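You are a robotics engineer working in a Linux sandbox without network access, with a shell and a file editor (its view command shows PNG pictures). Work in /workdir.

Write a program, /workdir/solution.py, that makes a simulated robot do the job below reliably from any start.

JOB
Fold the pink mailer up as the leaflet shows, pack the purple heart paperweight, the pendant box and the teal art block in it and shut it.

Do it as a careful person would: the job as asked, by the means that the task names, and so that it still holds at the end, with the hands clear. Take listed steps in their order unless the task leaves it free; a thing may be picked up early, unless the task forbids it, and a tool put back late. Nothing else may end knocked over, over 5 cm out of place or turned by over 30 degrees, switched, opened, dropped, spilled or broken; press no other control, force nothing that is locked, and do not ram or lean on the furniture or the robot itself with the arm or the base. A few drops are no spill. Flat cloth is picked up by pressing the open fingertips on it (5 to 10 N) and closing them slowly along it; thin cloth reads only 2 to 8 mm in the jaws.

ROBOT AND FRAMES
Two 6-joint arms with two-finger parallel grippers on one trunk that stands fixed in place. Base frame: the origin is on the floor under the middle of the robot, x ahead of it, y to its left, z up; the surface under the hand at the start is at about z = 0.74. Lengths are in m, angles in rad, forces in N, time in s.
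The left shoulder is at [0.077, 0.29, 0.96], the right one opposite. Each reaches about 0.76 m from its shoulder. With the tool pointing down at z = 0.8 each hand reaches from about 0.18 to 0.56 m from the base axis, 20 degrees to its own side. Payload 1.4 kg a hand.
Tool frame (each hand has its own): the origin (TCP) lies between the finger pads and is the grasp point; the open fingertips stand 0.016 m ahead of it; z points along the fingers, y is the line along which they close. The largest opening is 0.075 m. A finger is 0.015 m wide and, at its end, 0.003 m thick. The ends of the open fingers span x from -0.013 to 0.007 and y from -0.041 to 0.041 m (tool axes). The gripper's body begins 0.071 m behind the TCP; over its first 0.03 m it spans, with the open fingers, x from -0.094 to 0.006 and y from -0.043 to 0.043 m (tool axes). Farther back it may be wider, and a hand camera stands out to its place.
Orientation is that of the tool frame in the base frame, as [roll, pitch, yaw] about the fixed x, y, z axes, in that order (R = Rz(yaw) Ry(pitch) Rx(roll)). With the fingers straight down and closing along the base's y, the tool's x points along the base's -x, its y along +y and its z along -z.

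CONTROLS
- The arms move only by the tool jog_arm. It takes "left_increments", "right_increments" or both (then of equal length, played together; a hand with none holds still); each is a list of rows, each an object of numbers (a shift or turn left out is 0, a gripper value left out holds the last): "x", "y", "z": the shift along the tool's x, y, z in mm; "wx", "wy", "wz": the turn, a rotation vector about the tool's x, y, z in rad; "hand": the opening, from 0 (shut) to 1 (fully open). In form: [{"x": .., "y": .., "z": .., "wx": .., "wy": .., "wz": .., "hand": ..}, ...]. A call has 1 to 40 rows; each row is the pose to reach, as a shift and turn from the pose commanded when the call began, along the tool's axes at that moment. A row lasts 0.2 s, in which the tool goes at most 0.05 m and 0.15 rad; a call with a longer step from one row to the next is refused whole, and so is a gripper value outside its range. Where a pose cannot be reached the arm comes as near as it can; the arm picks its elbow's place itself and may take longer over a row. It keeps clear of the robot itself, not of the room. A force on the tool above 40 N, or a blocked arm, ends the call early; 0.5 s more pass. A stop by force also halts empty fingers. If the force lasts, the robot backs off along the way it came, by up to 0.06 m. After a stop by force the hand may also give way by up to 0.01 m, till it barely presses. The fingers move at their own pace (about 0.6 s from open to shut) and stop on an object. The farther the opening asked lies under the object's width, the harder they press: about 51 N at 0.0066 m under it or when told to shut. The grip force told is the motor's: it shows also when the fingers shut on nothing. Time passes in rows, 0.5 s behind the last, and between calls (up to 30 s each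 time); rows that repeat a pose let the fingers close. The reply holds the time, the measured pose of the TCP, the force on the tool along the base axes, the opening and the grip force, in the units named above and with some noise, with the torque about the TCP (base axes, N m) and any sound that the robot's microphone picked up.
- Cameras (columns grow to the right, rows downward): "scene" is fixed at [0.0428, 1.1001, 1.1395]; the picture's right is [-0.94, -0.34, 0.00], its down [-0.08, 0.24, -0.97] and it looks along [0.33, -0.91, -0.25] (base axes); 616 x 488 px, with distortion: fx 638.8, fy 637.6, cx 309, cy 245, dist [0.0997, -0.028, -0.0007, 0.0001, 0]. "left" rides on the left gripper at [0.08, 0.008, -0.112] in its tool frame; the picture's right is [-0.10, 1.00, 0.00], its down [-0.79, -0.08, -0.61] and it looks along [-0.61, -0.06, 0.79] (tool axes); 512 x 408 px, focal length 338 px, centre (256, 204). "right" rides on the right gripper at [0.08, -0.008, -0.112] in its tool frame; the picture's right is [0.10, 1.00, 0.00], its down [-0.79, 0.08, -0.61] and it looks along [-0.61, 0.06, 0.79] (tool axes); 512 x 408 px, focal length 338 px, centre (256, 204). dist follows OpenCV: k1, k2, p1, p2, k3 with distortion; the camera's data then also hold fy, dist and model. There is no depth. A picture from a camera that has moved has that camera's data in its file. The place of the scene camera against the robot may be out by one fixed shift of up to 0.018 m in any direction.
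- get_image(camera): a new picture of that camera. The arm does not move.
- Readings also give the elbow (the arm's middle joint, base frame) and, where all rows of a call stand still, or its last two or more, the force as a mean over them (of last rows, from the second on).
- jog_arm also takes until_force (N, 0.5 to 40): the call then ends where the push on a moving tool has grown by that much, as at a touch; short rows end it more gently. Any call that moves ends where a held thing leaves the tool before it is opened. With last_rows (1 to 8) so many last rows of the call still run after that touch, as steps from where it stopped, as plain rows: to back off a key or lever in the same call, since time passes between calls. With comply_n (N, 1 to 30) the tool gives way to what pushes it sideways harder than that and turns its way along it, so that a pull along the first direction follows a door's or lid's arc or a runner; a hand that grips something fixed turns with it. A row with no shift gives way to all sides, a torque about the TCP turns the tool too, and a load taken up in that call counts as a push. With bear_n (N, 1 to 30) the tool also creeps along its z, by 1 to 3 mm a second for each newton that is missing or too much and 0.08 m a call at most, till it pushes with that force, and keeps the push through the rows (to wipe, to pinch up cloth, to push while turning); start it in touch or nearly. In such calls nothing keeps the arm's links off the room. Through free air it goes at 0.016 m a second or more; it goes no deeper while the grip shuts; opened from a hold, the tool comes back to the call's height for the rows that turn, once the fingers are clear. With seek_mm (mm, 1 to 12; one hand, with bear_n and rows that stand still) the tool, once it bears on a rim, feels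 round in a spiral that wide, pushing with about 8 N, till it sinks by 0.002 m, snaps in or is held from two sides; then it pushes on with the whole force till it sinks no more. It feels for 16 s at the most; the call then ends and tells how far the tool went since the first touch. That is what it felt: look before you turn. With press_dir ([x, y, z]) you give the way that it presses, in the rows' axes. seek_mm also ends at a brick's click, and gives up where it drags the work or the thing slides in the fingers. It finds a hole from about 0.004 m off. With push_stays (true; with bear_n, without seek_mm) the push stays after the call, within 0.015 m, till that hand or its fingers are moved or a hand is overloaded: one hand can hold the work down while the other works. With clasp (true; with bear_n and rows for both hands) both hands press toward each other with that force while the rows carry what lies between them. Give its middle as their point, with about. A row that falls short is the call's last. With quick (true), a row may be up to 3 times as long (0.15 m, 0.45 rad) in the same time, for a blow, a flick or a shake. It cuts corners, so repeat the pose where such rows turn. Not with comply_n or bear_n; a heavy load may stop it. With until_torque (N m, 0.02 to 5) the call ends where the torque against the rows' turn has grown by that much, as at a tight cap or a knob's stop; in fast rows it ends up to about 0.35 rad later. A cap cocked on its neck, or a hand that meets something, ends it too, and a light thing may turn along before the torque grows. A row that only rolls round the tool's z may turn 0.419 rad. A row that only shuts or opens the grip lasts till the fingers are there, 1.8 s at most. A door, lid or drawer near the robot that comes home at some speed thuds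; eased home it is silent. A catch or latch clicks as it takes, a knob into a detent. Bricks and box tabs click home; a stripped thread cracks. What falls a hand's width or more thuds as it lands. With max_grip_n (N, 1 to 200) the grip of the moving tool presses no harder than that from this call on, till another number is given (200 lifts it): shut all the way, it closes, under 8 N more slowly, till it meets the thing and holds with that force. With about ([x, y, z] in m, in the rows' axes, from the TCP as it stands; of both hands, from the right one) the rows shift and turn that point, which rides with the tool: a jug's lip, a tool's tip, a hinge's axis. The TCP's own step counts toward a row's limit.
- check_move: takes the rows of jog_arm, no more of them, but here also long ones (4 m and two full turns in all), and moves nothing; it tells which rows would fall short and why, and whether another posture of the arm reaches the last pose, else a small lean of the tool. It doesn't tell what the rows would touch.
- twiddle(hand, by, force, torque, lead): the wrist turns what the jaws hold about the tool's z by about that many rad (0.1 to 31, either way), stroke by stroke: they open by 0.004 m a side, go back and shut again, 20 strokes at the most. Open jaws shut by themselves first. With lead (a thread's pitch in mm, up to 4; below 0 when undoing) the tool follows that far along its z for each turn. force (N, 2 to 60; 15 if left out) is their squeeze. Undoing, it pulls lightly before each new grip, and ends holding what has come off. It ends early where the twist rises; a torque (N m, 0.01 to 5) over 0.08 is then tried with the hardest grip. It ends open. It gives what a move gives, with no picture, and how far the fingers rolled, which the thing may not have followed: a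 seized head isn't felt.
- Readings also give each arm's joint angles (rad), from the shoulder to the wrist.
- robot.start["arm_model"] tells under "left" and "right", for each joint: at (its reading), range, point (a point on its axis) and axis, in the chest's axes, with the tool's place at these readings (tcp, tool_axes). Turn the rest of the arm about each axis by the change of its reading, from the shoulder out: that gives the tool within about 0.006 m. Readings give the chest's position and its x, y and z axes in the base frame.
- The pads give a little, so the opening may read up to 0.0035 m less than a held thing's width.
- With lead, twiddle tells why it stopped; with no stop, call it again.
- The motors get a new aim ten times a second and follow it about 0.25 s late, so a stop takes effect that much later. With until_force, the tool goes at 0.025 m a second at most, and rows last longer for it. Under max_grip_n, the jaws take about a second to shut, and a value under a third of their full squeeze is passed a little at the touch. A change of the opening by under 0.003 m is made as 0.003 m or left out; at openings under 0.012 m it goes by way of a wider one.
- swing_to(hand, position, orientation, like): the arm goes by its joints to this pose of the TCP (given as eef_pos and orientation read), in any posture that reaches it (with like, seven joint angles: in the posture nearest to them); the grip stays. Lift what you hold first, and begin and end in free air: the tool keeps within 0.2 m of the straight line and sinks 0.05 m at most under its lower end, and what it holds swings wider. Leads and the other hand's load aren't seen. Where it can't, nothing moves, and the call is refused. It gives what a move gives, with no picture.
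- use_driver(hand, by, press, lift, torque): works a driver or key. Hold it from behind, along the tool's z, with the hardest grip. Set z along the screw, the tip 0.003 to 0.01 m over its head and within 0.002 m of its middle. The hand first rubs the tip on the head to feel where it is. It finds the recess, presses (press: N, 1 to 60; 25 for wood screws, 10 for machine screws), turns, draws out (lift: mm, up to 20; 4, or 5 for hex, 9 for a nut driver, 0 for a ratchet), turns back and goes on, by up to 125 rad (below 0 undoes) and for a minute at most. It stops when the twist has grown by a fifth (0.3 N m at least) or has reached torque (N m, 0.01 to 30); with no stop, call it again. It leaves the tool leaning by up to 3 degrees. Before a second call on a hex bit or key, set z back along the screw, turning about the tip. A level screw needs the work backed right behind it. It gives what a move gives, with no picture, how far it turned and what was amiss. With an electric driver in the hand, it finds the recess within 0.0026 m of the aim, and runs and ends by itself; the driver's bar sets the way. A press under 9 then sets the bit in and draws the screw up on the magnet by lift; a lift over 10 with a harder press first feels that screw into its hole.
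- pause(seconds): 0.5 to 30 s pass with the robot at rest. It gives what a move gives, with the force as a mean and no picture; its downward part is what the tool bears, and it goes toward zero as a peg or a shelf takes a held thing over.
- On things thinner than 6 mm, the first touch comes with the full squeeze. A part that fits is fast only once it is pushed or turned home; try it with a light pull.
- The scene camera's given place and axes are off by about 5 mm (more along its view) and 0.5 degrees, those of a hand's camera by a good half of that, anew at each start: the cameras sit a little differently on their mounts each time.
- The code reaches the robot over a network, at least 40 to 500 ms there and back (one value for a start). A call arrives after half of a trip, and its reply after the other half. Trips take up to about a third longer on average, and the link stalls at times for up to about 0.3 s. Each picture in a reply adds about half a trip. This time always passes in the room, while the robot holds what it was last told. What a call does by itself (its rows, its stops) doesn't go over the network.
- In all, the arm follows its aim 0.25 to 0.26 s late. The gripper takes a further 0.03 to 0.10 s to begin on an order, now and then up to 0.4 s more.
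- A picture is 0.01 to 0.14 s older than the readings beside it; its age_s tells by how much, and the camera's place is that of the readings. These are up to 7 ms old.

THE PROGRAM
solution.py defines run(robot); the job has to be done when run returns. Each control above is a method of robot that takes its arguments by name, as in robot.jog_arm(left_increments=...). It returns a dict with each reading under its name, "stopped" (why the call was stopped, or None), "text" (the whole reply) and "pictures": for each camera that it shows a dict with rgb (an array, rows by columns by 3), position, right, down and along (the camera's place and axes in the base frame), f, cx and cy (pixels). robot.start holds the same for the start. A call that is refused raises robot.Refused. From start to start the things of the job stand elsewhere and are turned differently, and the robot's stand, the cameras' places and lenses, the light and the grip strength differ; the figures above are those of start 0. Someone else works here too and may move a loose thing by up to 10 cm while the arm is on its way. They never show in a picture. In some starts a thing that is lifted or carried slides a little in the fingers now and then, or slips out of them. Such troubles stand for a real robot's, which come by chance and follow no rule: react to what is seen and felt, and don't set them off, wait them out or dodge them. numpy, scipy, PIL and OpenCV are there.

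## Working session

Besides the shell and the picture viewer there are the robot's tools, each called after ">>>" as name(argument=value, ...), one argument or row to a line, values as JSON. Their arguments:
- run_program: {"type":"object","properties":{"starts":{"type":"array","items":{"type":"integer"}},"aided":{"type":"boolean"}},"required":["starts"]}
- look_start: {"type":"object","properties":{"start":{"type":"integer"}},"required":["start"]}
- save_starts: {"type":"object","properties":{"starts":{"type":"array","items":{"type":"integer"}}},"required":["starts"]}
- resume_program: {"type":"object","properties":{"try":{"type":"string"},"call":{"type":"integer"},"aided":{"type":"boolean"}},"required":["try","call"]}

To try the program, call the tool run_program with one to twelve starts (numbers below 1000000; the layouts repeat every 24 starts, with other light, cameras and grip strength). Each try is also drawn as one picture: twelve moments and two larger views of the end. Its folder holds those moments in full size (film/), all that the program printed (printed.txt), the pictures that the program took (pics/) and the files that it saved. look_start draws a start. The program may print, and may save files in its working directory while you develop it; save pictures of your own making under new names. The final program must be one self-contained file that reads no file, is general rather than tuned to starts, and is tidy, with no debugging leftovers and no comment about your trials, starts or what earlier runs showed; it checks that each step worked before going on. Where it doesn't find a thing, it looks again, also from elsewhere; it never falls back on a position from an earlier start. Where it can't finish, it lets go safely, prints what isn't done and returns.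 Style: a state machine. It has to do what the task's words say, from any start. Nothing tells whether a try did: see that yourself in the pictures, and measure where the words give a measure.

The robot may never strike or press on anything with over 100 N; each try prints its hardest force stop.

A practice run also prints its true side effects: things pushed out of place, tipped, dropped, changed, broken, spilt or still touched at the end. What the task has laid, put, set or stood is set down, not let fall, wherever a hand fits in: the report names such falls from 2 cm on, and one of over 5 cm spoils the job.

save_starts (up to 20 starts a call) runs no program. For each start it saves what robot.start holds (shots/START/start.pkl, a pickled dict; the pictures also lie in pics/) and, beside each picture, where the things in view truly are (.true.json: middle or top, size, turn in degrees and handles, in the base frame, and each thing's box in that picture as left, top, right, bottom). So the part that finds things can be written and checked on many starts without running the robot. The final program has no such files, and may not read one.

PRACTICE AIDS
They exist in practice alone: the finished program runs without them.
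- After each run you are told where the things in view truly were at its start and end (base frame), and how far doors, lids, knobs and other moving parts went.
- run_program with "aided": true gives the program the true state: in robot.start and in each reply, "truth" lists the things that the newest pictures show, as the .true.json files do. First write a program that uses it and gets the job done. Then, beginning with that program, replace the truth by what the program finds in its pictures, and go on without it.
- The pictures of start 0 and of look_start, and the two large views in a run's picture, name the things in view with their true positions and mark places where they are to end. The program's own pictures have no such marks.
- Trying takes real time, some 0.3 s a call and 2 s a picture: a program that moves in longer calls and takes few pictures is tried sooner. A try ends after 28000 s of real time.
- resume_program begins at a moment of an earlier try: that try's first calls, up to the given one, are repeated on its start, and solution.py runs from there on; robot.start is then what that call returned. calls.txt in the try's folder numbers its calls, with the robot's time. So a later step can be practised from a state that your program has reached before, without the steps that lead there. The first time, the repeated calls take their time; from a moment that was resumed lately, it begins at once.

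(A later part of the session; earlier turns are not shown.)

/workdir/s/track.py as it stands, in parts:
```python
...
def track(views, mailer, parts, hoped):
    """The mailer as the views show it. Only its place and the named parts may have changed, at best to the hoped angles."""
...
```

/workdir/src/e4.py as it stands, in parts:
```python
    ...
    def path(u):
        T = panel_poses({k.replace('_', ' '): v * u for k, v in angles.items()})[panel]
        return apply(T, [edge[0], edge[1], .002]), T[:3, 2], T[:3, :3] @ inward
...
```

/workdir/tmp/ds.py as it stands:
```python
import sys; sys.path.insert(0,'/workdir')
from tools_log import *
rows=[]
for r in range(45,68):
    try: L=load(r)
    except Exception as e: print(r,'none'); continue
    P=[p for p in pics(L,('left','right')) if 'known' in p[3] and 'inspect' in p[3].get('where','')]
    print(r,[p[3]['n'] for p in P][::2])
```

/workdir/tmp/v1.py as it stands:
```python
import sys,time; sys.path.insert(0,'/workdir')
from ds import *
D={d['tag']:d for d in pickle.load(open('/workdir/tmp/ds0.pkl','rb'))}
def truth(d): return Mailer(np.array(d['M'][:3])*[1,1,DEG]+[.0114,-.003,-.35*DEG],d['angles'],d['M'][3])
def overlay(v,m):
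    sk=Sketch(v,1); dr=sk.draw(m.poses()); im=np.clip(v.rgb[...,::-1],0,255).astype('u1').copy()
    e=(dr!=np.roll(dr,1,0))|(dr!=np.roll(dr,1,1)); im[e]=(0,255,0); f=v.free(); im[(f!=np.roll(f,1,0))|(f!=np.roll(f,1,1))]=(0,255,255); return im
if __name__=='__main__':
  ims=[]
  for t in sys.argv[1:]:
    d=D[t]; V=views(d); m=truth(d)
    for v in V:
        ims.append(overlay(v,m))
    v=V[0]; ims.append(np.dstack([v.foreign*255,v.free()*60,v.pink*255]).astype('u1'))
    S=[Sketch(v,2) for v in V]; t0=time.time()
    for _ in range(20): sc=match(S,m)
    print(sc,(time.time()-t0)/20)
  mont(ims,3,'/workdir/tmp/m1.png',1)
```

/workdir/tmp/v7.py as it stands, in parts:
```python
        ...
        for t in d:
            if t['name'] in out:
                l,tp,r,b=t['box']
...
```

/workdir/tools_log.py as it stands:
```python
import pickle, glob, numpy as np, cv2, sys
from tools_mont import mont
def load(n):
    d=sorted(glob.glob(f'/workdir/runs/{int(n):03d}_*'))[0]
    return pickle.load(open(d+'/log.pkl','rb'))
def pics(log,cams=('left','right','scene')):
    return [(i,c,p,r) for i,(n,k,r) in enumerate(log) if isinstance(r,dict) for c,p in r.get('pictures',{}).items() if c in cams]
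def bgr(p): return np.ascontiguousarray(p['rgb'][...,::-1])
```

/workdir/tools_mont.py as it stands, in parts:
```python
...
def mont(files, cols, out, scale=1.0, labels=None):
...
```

View /workdir/tmp/m2.png

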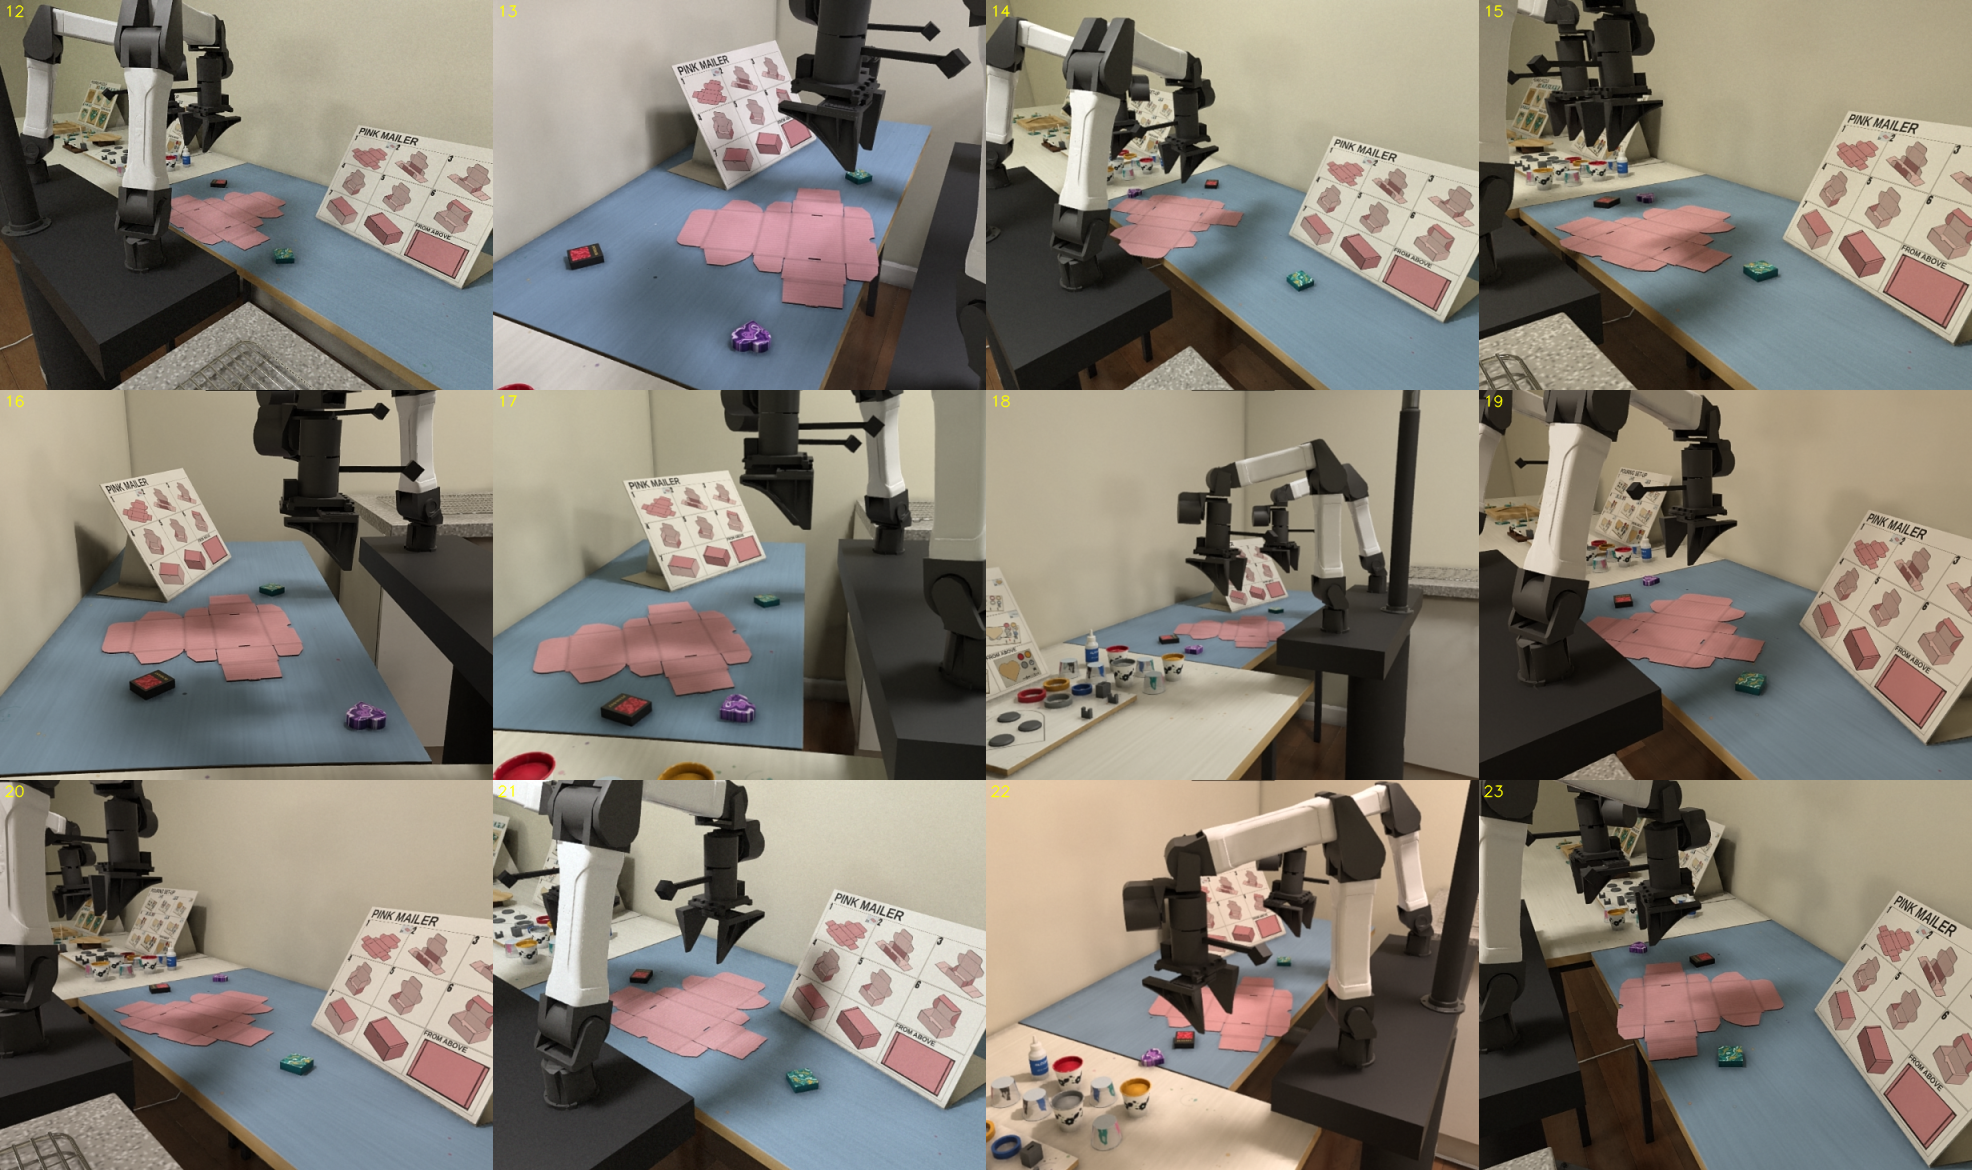

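View /workdir/tmp/m1.png

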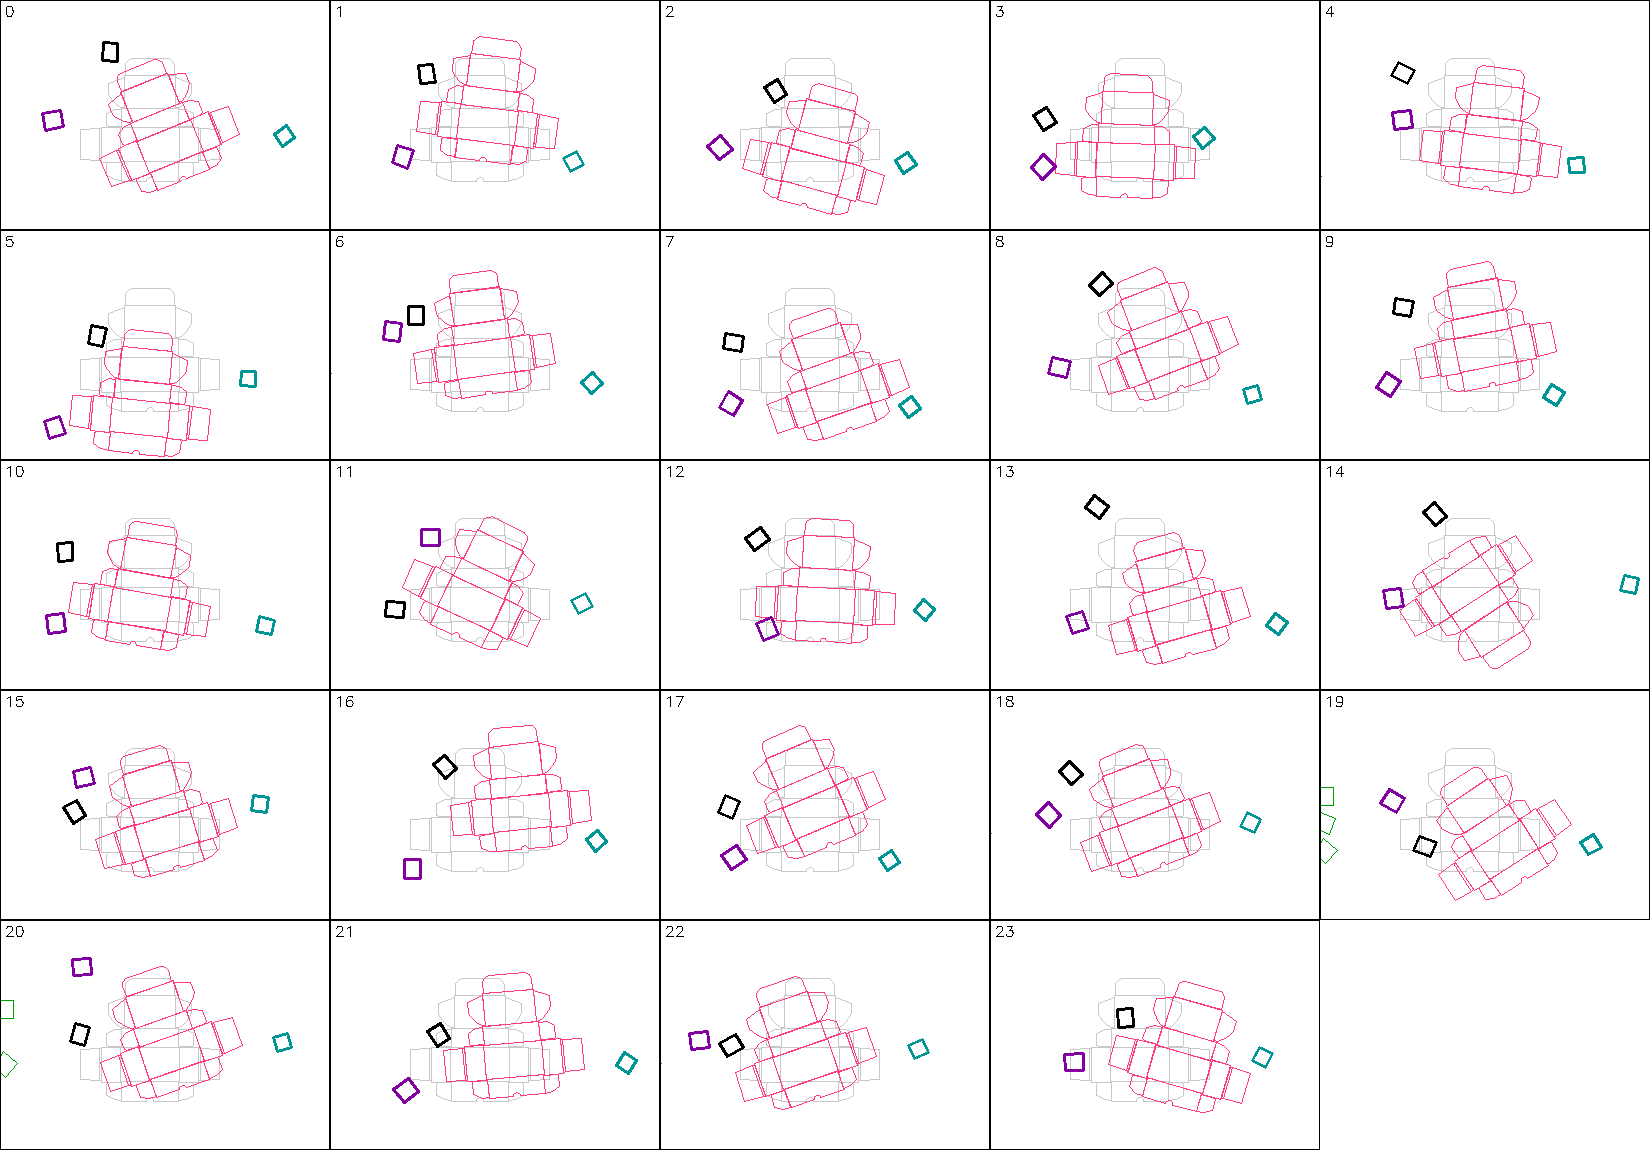

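```bash
cd /workdir; sed -i "s/if t\['name'\] in out:/if t['name'] in out and 'box' in t:/" tmp/v7.py; ./py tmp/v7.py
```

```text
purple heart paperweight 17
pendant box 5
teal art block 19
```

View /workdir/tmp/m2.png

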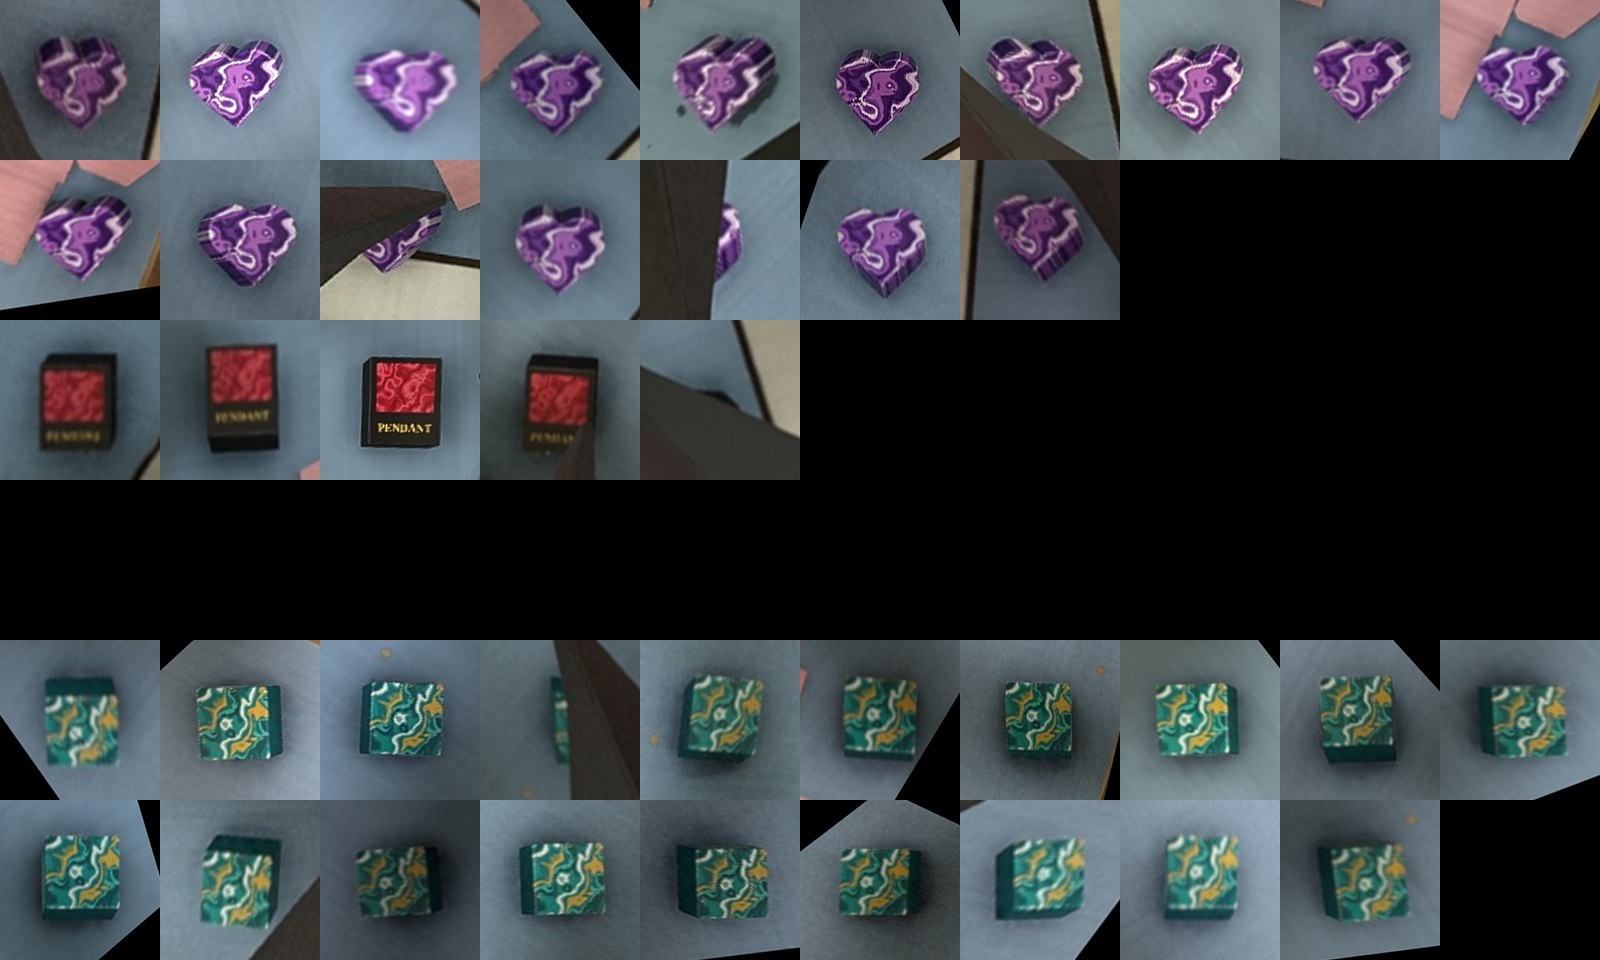

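>>> save_starts(
  starts=[24,25,26,27,28,29,30,31,32,33,34,35,36,37,38,39,40,41,42,43],
)

```text
shots/24: start.pkl, pics/000_scene.true.json, pics/000_right.true.json, pics/000_left.true.json
shots/25: start.pkl, pics/000_scene.true.json, pics/000_right.true.json, pics/000_left.true.json
shots/26: start.pkl, pics/000_scene.true.json, pics/000_right.true.json, pics/000_left.true.json
shots/27: start.pkl, pics/000_scene.true.json, pics/000_right.true.json, pics/000_left.true.json
shots/28: start.pkl, pics/000_scene.true.json, pics/000_right.true.json, pics/000_left.true.json
shots/29: start.pkl, pics/000_scene.true.json, pics/000_right.true.json, pics/000_left.true.json
shots/30: start.pkl, pics/000_scene.true.json, pics/000_right.true.json, pics/000_left.true.json
shots/31: start.pkl, pics/000_scene.true.json, pics/000_right.true.json, pics/000_left.true.json
shots/32: start.pkl, pics/000_scene.true.json, pics/000_right.true.json, pics/000_left.true.json
shots/33: start.pkl, pics/000_scene.true.json, pics/000_right.true.json, pics/000_left.true.json
shots/34: start.pkl, pics/000_scene.true.json, pics/000_right.true.json, pics/000_left.true.json
shots/35: start.pkl, pics/000_scene.true.json, pics/000_right.true.json, pics/000_left.true.json
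shots/36: start.pkl, pics/000_scene.true.json, pics/000_right.true.json, pics/000_left.true.json
shots/37: start.pkl, pics/000_scene.true.json, pics/000_right.true.json, pics/000_left.true.json
shots/38: start.pkl, pics/000_scene.true.json, pics/000_right.true.json, pics/000_left.true.json
shots/39: start.pkl, pics/000_scene.true.json, pics/000_right.true.json, pics/000_left.true.json
shots/40: start.pkl, pics/000_scene.true.json, pics/000_right.true.json, pics/000_left.true.json
shots/41: start.pkl, pics/000_scene.true.json, pics/000_right.true.json, pics/000_left.true.json
shots/42: start.pkl, pics/000_scene.true.json, pics/000_right.true.json, pics/000_left.true.json
shots/43: start.pkl, pics/000_scene.true.json, pics/000_right.true.json, pics/000_left.true.json
```

```bash
cd /workdir
cat > tmp/top.py <<'E'
import sys; sys.path.insert(0,'/workdir')
from tools_log import *
ims=[]
for k in range(24):
    st=pickle.load(open(f'/workdir/shots/{k}/start.pkl','rb')); p=st['pictures']['scene']
    xs=np.arange(.9,.1,-.004); ys=np.arange(.5,-.8,-.004); P=np.stack([*np.meshgrid(xs,ys,indexing='ij'),np.full((len(xs),len(ys)),.74)],-1)
    L=(P-p['position'])@np.array([p['right'],p['down'],p['along']]).T
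    uv=cv2.projectPoints(L.reshape(-1,3),np.zeros(3),np.zeros(3),np.array([[p['f'],0,p['cx']],[0,p.get('fy',p['f']),p['cy']],[0,0,1]]),np.array(p.get('dist',[0]*5),float))[0].reshape(len(xs),len(ys),2)
    im=cv2.remap(bgr(p),uv.astype('f4'),None,cv2.INTER_LINEAR)
    for x in (.3,.5,.7):
        for y in (-.6,-.4,-.2,0,.2,.4): cv2.circle(im,(int((.5-y)/.004),int((.9-x)/.004)),2,(0,255,255),-1)
    ims.append(im)
mont(ims,5,'/workdir/tmp/m1.png',1,[str(k) for k in range(24)])
E
./py tmp/top.py
```

```text
(no output)
```

View /workdir/tmp/m1.png

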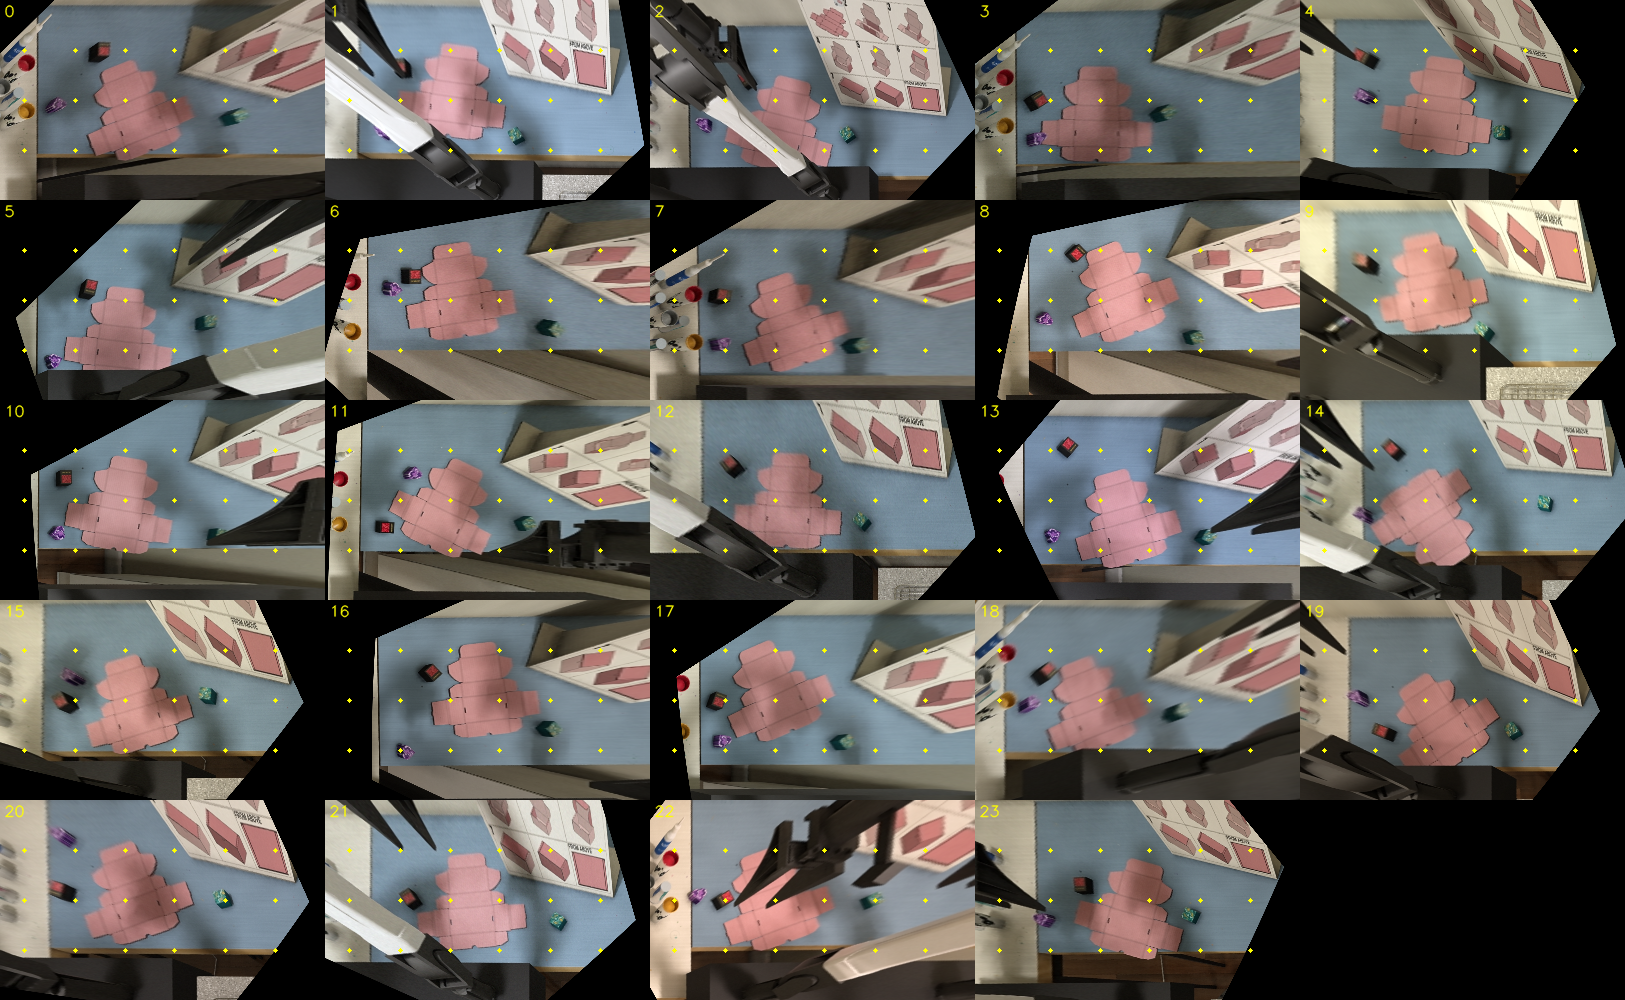

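```bash
cd /workdir && ls -la . s d && wc -l s/*.py d/*.py && cat mk.py && cat s/kin.py s/arm.py
```

```text
.:
total 216
drwxr-xr-x 11 agent agent  4096 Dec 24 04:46 .
drwxr-xr-x 22 root  root   4096 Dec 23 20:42 ..
-rw-r--r--  1 agent agent   769 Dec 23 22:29 build.py
drwxr-xr-x  2 agent agent  4096 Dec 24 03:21 d
-rw-r--r--  1 agent agent  1614 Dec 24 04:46 ds.py
-rw-r--r--  1 agent agent  3682 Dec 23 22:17 geo.py
-rw-r--r--  1 agent agent 55043 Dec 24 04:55 lib.py
-rw-r--r--  1 agent agent   905 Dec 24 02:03 mk.py
-rw-r--r--  1 agent agent  3866 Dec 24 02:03 mock.py
drwxr-xr-x  3 agent agent  4096 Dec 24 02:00 old
drwxr-xr-x  2 agent agent  4096 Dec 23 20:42 pics
-rwxr-xr-x  1 agent agent   129 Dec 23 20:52 py
drwxr-xr-x 67 agent agent  4096 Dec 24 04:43 runs
drwxr-xr-x  2 agent agent  4096 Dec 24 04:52 s
drwxr-xr-x 46 agent agent  4096 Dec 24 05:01 shots
-rw-r--r--  1 agent agent   413 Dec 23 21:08 show.py
-rw-r--r--  1 agent agent 62936 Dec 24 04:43 solution.py
drwxr-xr-x  2 agent agent  4096 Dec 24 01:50 src
drwxr-xr-x  3 agent agent  4096 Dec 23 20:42 start0
drwxr-xr-x  2 agent agent  4096 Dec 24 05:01 tmp
-rw-r--r--  1 agent agent   427 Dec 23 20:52 tools_log.py
-rw-r--r--  1 agent agent   646 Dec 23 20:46 tools_mont.py
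-rwxr-xr-x  1 agent agent   278 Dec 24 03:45 tr.sh

d:
total 24
drwxr-xr-x  2 agent agent 4096 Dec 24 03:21 .
drwxr-xr-x 11 agent agent 4096 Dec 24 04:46 ..
-rw-r--r--  1 agent agent 4994 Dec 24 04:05 dev0.py
-rw-r--r--  1 agent agent 2805 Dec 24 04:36 f1.py
-rw-r--r--  1 agent agent 2043 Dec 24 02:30 f2.py

s:
total 80
drwxr-xr-x  2 agent agent  4096 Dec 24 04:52 .
drwxr-xr-x 11 agent agent  4096 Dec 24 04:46 ..
-rw-r--r--  1 agent agent  7305 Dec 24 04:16 arm.py
-rw-r--r--  1 agent agent  3587 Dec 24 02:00 calib.py
-rw-r--r--  1 agent agent  4102 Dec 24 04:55 card.py
-rw-r--r--  1 agent agent 11665 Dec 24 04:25 fold.py
-rw-r--r--  1 agent agent  4661 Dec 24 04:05 hand.py
-rw-r--r--  1 agent agent  3112 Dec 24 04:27 kin.py
-rw-r--r--  1 agent agent  4569 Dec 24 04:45 lid.py
-rw-r--r--  1 agent agent  1945 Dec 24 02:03 rest.py
-rw-r--r--  1 agent agent  6873 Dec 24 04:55 track.py
-rw-r--r--  1 agent agent  7224 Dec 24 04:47 vision.py
  165 s/arm.py
   76 s/calib.py
   91 s/card.py
  243 s/fold.py
  123 s/hand.py
  101 s/kin.py
   83 s/lid.py
   33 s/rest.py
  126 s/track.py
  142 s/vision.py
   71 d/dev0.py
   46 d/f1.py
   31 d/f2.py
 1331 total
#!/usr/bin/env python3
# mk.py exp [run mark]   |  mk.py final
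import sys, glob, pickle, base64, os
ORDER=['kin','arm','card','hand','vision','calib','track','items','rest','fold','lid','pack','job']
s=''.join(open(f'/workdir/s/{p}.py').read() for p in ORDER if os.path.exists(f'/workdir/s/{p}.py'))
open('/workdir/lib.py','w').write(s)
if sys.argv[1]=='lib': sys.exit()
if sys.argv[1]!='final':
    s+=open('/workdir/d/dev0.py').read()
    if len(sys.argv)>2:
        r=sys.argv[2]; d=sorted(glob.glob(f'/workdir/runs/{int(r):03d}_*' if r.isdigit() else f'/workdir/runs/{r}*'))[0]; m=pickle.load(open(d+'/marks.pkl','rb'))[sys.argv[3]]
        s+=f"\nRESUME = {base64.b64encode(pickle.dumps(m))!r}\n"; print('resume',os.path.basename(d),m['n'])
    else: s+="\nRESUME = None\n"
    s+=open(f'/workdir/d/{sys.argv[1]}.py').read()
compile(s,'solution.py','exec'); open('/workdir/solution.py','w').write(s)
from contextlib import contextmanager, suppress

import numpy as np
import cv2
from scipy.spatial.transform import Rotation as Rot
from scipy.optimize import least_squares
from scipy.ndimage import map_coordinates

DEG = np.pi / 180
SIDES = ('left', 'right')


def unit(v):
    v = np.asarray(v, float)
    return v / np.linalg.norm(v)


def rot(vec):
    return cv2.Rodrigues(np.asarray(vec, float))[0]


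def rotvec(R):
    return Rot.from_matrix(R).as_rotvec()


def pose(R=np.eye(3), p=(0, 0, 0)):
    T = np.eye(4)
    T[:3, :3] = R
    T[:3, 3] = p
    return T


def inv(T):
    return pose(T[:3, :3].T, -T[:3, :3].T @ T[:3, 3])


def apply(T, pts):
    return np.asarray(pts, float) @ T[:3, :3].T + T[:3, 3]


def hinge(point, axis, angle):
    R = rot(np.asarray(axis, float) * angle)
    return pose(R, np.asarray(point, float) - R @ point)


def blend(A, B, s):
    R = A[:3, :3] @ rot(s * rotvec(A[:3, :3].T @ B[:3, :3]))
    return pose(R, A[:3, 3] + s * (B[:3, 3] - A[:3, 3]))


def read_pose(reply, side):
    R = Rot.from_euler('xyz', reply[side + '_orientation']).as_matrix()
    return pose(R, reply[side + '_eef_pos'])


class Chain:
    """Kinematics of one arm in the base frame."""
    USED = [0, 1, 3, 4, 5, 6]

    def __init__(self, start, side):
        m = start['arm_model'][side]
        chest = pose(np.array(start['chest axes']).T, start['chest position'])
        self.at = np.array(m['at'])[self.USED]
        self.range = np.array(m['range'])[self.USED]
        self.point = apply(chest, np.array(m['point'])[self.USED])
        self.axis = np.array([unit(chest[:3, :3] @ m['axis'][i]) for i in self.USED])
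        axes = Rot.from_matrix(np.array(m['tool_axes']).T).as_matrix()
        self.tool = chest @ pose(axes, m['tcp'])

    def frames(self, q):
        """The tool's pose and the joints' points and axes."""
        T, points, axes = np.eye(4), [], []
        for p, a, d in zip(self.point, self.axis, q - self.at):
            points.append(T[:3, :3] @ p + T[:3, 3])
            axes.append(T[:3, :3] @ a)
            T = T @ hinge(p, a, d)
        return T @ self.tool, np.array(points), np.array(axes)

    def fk(self, q):
        return self.frames(q)[0]

    def jacobian(self, q):
        T, points, axes = self.frames(q)
        return T, np.vstack([np.cross(axes, T[:3, 3] - points).T, axes.T])

    def ik(self, goal, q, shift=0.):
        """Joints nearest to the goal, and what is left of the way (m, rad)."""
        q = np.array(q, float)
        weight = np.array([1, 1, 1, .2, .2, .2])
        for _ in range(40):
            T, J = self.jacobian(q + shift)
            e = np.r_[goal[:3, 3] - T[:3, 3], rotvec(goal[:3, :3] @ T[:3, :3].T)]
            if np.abs(e).max() < 2e-5:
                break
            J = J * weight[:, None]
            step = np.linalg.solve(J.T @ J + 1e-5 * np.eye(6), J.T @ (e * weight))
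            new = np.clip(q + step * min(1, .4 / np.abs(step).max()), *self.range.T)
            if np.abs(new - q).max() < 1e-6:
                break
            q = new
        return q, np.linalg.norm(e[:3]), np.linalg.norm(e[3:])


TABLE = 0.74
DOWN = np.diag([-1., 1., -1.])
MOUNT = {'left': pose(rot([-.49651, -.54713, 1.60107]), [.0801, .0078, -.1115]),
         'right': pose(rot([-.53319, -.48349, 1.41522]), [.0801, -.0078, -.1108])}


class Failure(Exception):
    """A step could not be done."""


class Slipped(Failure):
    """What the fingers held has left them."""


class Arm:
    """One arm with the errors of its joints, base and camera mount."""
    SAG = np.array([0, .04, .03, .58, .7, 0]) * DEG
    MASS = np.array([1.25, .85, .46, .35, .55])
    STIFFNESS = np.array([300., 280., 200., 16., 14., 9.])
    SPREAD = np.r_[np.array([.5, .5, .6, 4, 1.8, 1.8]) * DEG,
                   [.7 * DEG, .7 * DEG, .3 * DEG], [.012, .018, .005],
                   [.5 * DEG] * 3, [.0035] * 3]

    def __init__(self, start, side):
        self.side = side
        self.chain = Chain(start, side)
        self.error = np.zeros(18)
        self.q = self.chain.at.copy()
        self.aim_q = self.q.copy()
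        self.aim = read_pose(start, side)
        self.hand = 1.
        self.read(start)
        self.goal = self.tool()

    def read(self, reply):
        self.q = self.chain.ik(read_pose(reply, self.side), np.array(reply[self.side + '_joint angles'])[Chain.USED])[0]
        self.gap, self.squeeze = reply[self.side + '_finger_gap'], reply[self.side + '_finger_force']
        self.force = np.array(reply.get(self.side + '_mean force', reply[self.side + '_force']))

    def sag(self, q):
        T, points, axes = self.chain.frames(q)
        centres = np.vstack([(points[1:5] + points[2:]) / 2, apply(T, [-.044, 0, -.095])])
        torque = np.zeros(6)
        for j in range(1, 5):
            lever = self.MASS[j - 1:] @ (centres[j - 1:] - points[j])
            torque[j] = 9.81 * (axes[j, 1] * lever[0] - axes[j, 0] * lever[1])
        return self.SAG * torque

    def base(self, error):
        shoulder = self.chain.point[1]
        R = rot(error[6:9])
        return pose(R, shoulder - R @ shoulder + error[9:12])

    def tool(self, q=None, error=None, sag=None):
        """True pose of the tool at these joint readings."""
        q = self.q if q is None else q
        error = self.error if error is None else error
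        sag = self.sag(q) if sag is None else sag
        return self.base(error) @ self.chain.fk(q + error[:6] + sag)

    def mount(self, error=None):
        error = self.error if error is None else error
        return MOUNT[self.side] @ pose(rot(error[12:15]), error[15:18])

    def solve(self, goal, q=None):
        """Joint readings at which the tool truly has this pose, and by how much (m) it falls short."""
        q = self.aim_q if q is None else q
        shift = self.error[:6] + self.sag(q)
        for _ in range(2):
            q = self.chain.ik(inv(self.base(self.error)) @ goal, q, shift)[0]
            shift = self.error[:6] + self.sag(q)
        got = self.tool(q)
        return q, np.linalg.norm(got[:3, 3] - goal[:3, 3]) + .1 * np.linalg.norm(rotvec(got[:3, :3].T @ goal[:3, :3]))

    def give(self, q, push):
        """How far the joints give way when the fingertips push with this force."""
        T, points, axes = self.chain.frames(q)
        return np.cross(axes, apply(T, [0, 0, .016]) - points) @ push * (1 / self.STIFFNESS + self.SAG)

    def loaded(self):
        """True pose of the tool, with what the links give under the present push."""
        return self.tool(self.q + (self.q - self.aim_q) * self.SAG * self.STIFFNESS)


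class Rig:
    """Both arms, moved in true poses."""

    def __init__(self, robot):
        self.robot = robot
        self.arms = {side: Arm(robot.start, side) for side in SIDES}
        self.clicks = 0

    def __getitem__(self, side):
        return self.arms[side]

    def take(self, reply):
        """Note what a reply tells. A call that ends early resets both commanded poses."""
        trouble = reply['stopped'] or next((line for line in reply['text'].splitlines() if 'out of reach' in line), None)
        self.clicks += any('heard' in line and 'click' in line for line in reply['text'].splitlines())
        for arm in self.arms.values():
            arm.read(reply)
            if trouble:
                arm.aim, arm.aim_q, arm.goal = arm.chain.fk(arm.q), arm.q, arm.tool()
        return trouble

    def pause(self, seconds):
        self.take(self.robot.pause(seconds=seconds))

    def swing(self, side, q):
        """Move through free air to these joints; this also renews the commanded pose."""
        arm = self[side]
        T = arm.chain.fk(q)
        try:
            reply = self.robot.swing_to(hand=side, position=T[:3, 3].tolist(), like=np.insert(q, 2, 0).tolist(),
                                        orientation=Rot.from_matrix(T[:3, :3]).as_euler('xyz').tolist())
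        except self.robot.Refused as refusal:
            raise Failure(str(refusal))
        arm.aim, arm.aim_q, arm.goal = T, np.array(q), arm.tool(q)
        trouble = self.take(reply)
        if trouble:
            raise Failure(trouble)

    def shortened(self, rows):
        """The same rows, equal in number for both arms, with the long ones cut up."""
        result, last = {side: [] for side in rows}, {side: self[side].aim_q for side in rows}
        for k in range(max(len(steps) for steps in rows.values())):
            goals = {side: steps[min(k, len(steps) - 1)] for side, steps in rows.items()}
            parts = 1
            for side, (q, _, _) in goals.items():
                fk = self[side].chain.fk
                step = inv(fk(last[side])) @ fk(last[side] + (q - last[side]) / 10)
                parts = max(parts, 1 + int(10 * max(np.linalg.norm(step[:3, 3]) / .04, np.linalg.norm(rotvec(step[:3, :3])) / .125)))
            for side, (q, hand, goal) in goals.items():
                result[side] += [(last[side] + (q - last[side]) * (n + 1) / parts, hand, goal) for n in range(parts)]
                last[side] = q
        return result

    def play(self, rows, **options):
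        """Play rows of (joints, opening, true pose) for one or both arms."""
        rows = self.shortened(rows)
        for first in range(0, len(next(iter(rows.values()))), 40):
            call = {}
            for side, steps in rows.items():
                back = inv(self[side].aim)
                call[side + '_increments'] = []
                for q, hand, _ in steps[first:first + 40]:
                    step = back @ self[side].chain.fk(q)
                    values = np.r_[step[:3, 3] * 1000, rotvec(step[:3, :3]), hand]
                    call[side + '_increments'].append(dict(zip(('x', 'y', 'z', 'wx', 'wy', 'wz', 'hand'), values.tolist())))
            try:
                reply = self.robot.jog_arm(**call, **options)
            except self.robot.Refused as refusal:
                raise Failure(str(refusal))
            for side, steps in rows.items():
                arm = self[side]
                arm.aim_q, arm.hand, arm.goal = steps[first:first + 40][-1]
                arm.aim = arm.chain.fk(arm.aim_q)
            trouble = self.take(reply)
            if trouble:
                raise Slipped(trouble) if 'left the tool' in trouble else Failure(trouble)

    def look(self, side):
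        return View(self.robot.get_image(camera=side)['pictures'][side], self[side])
```

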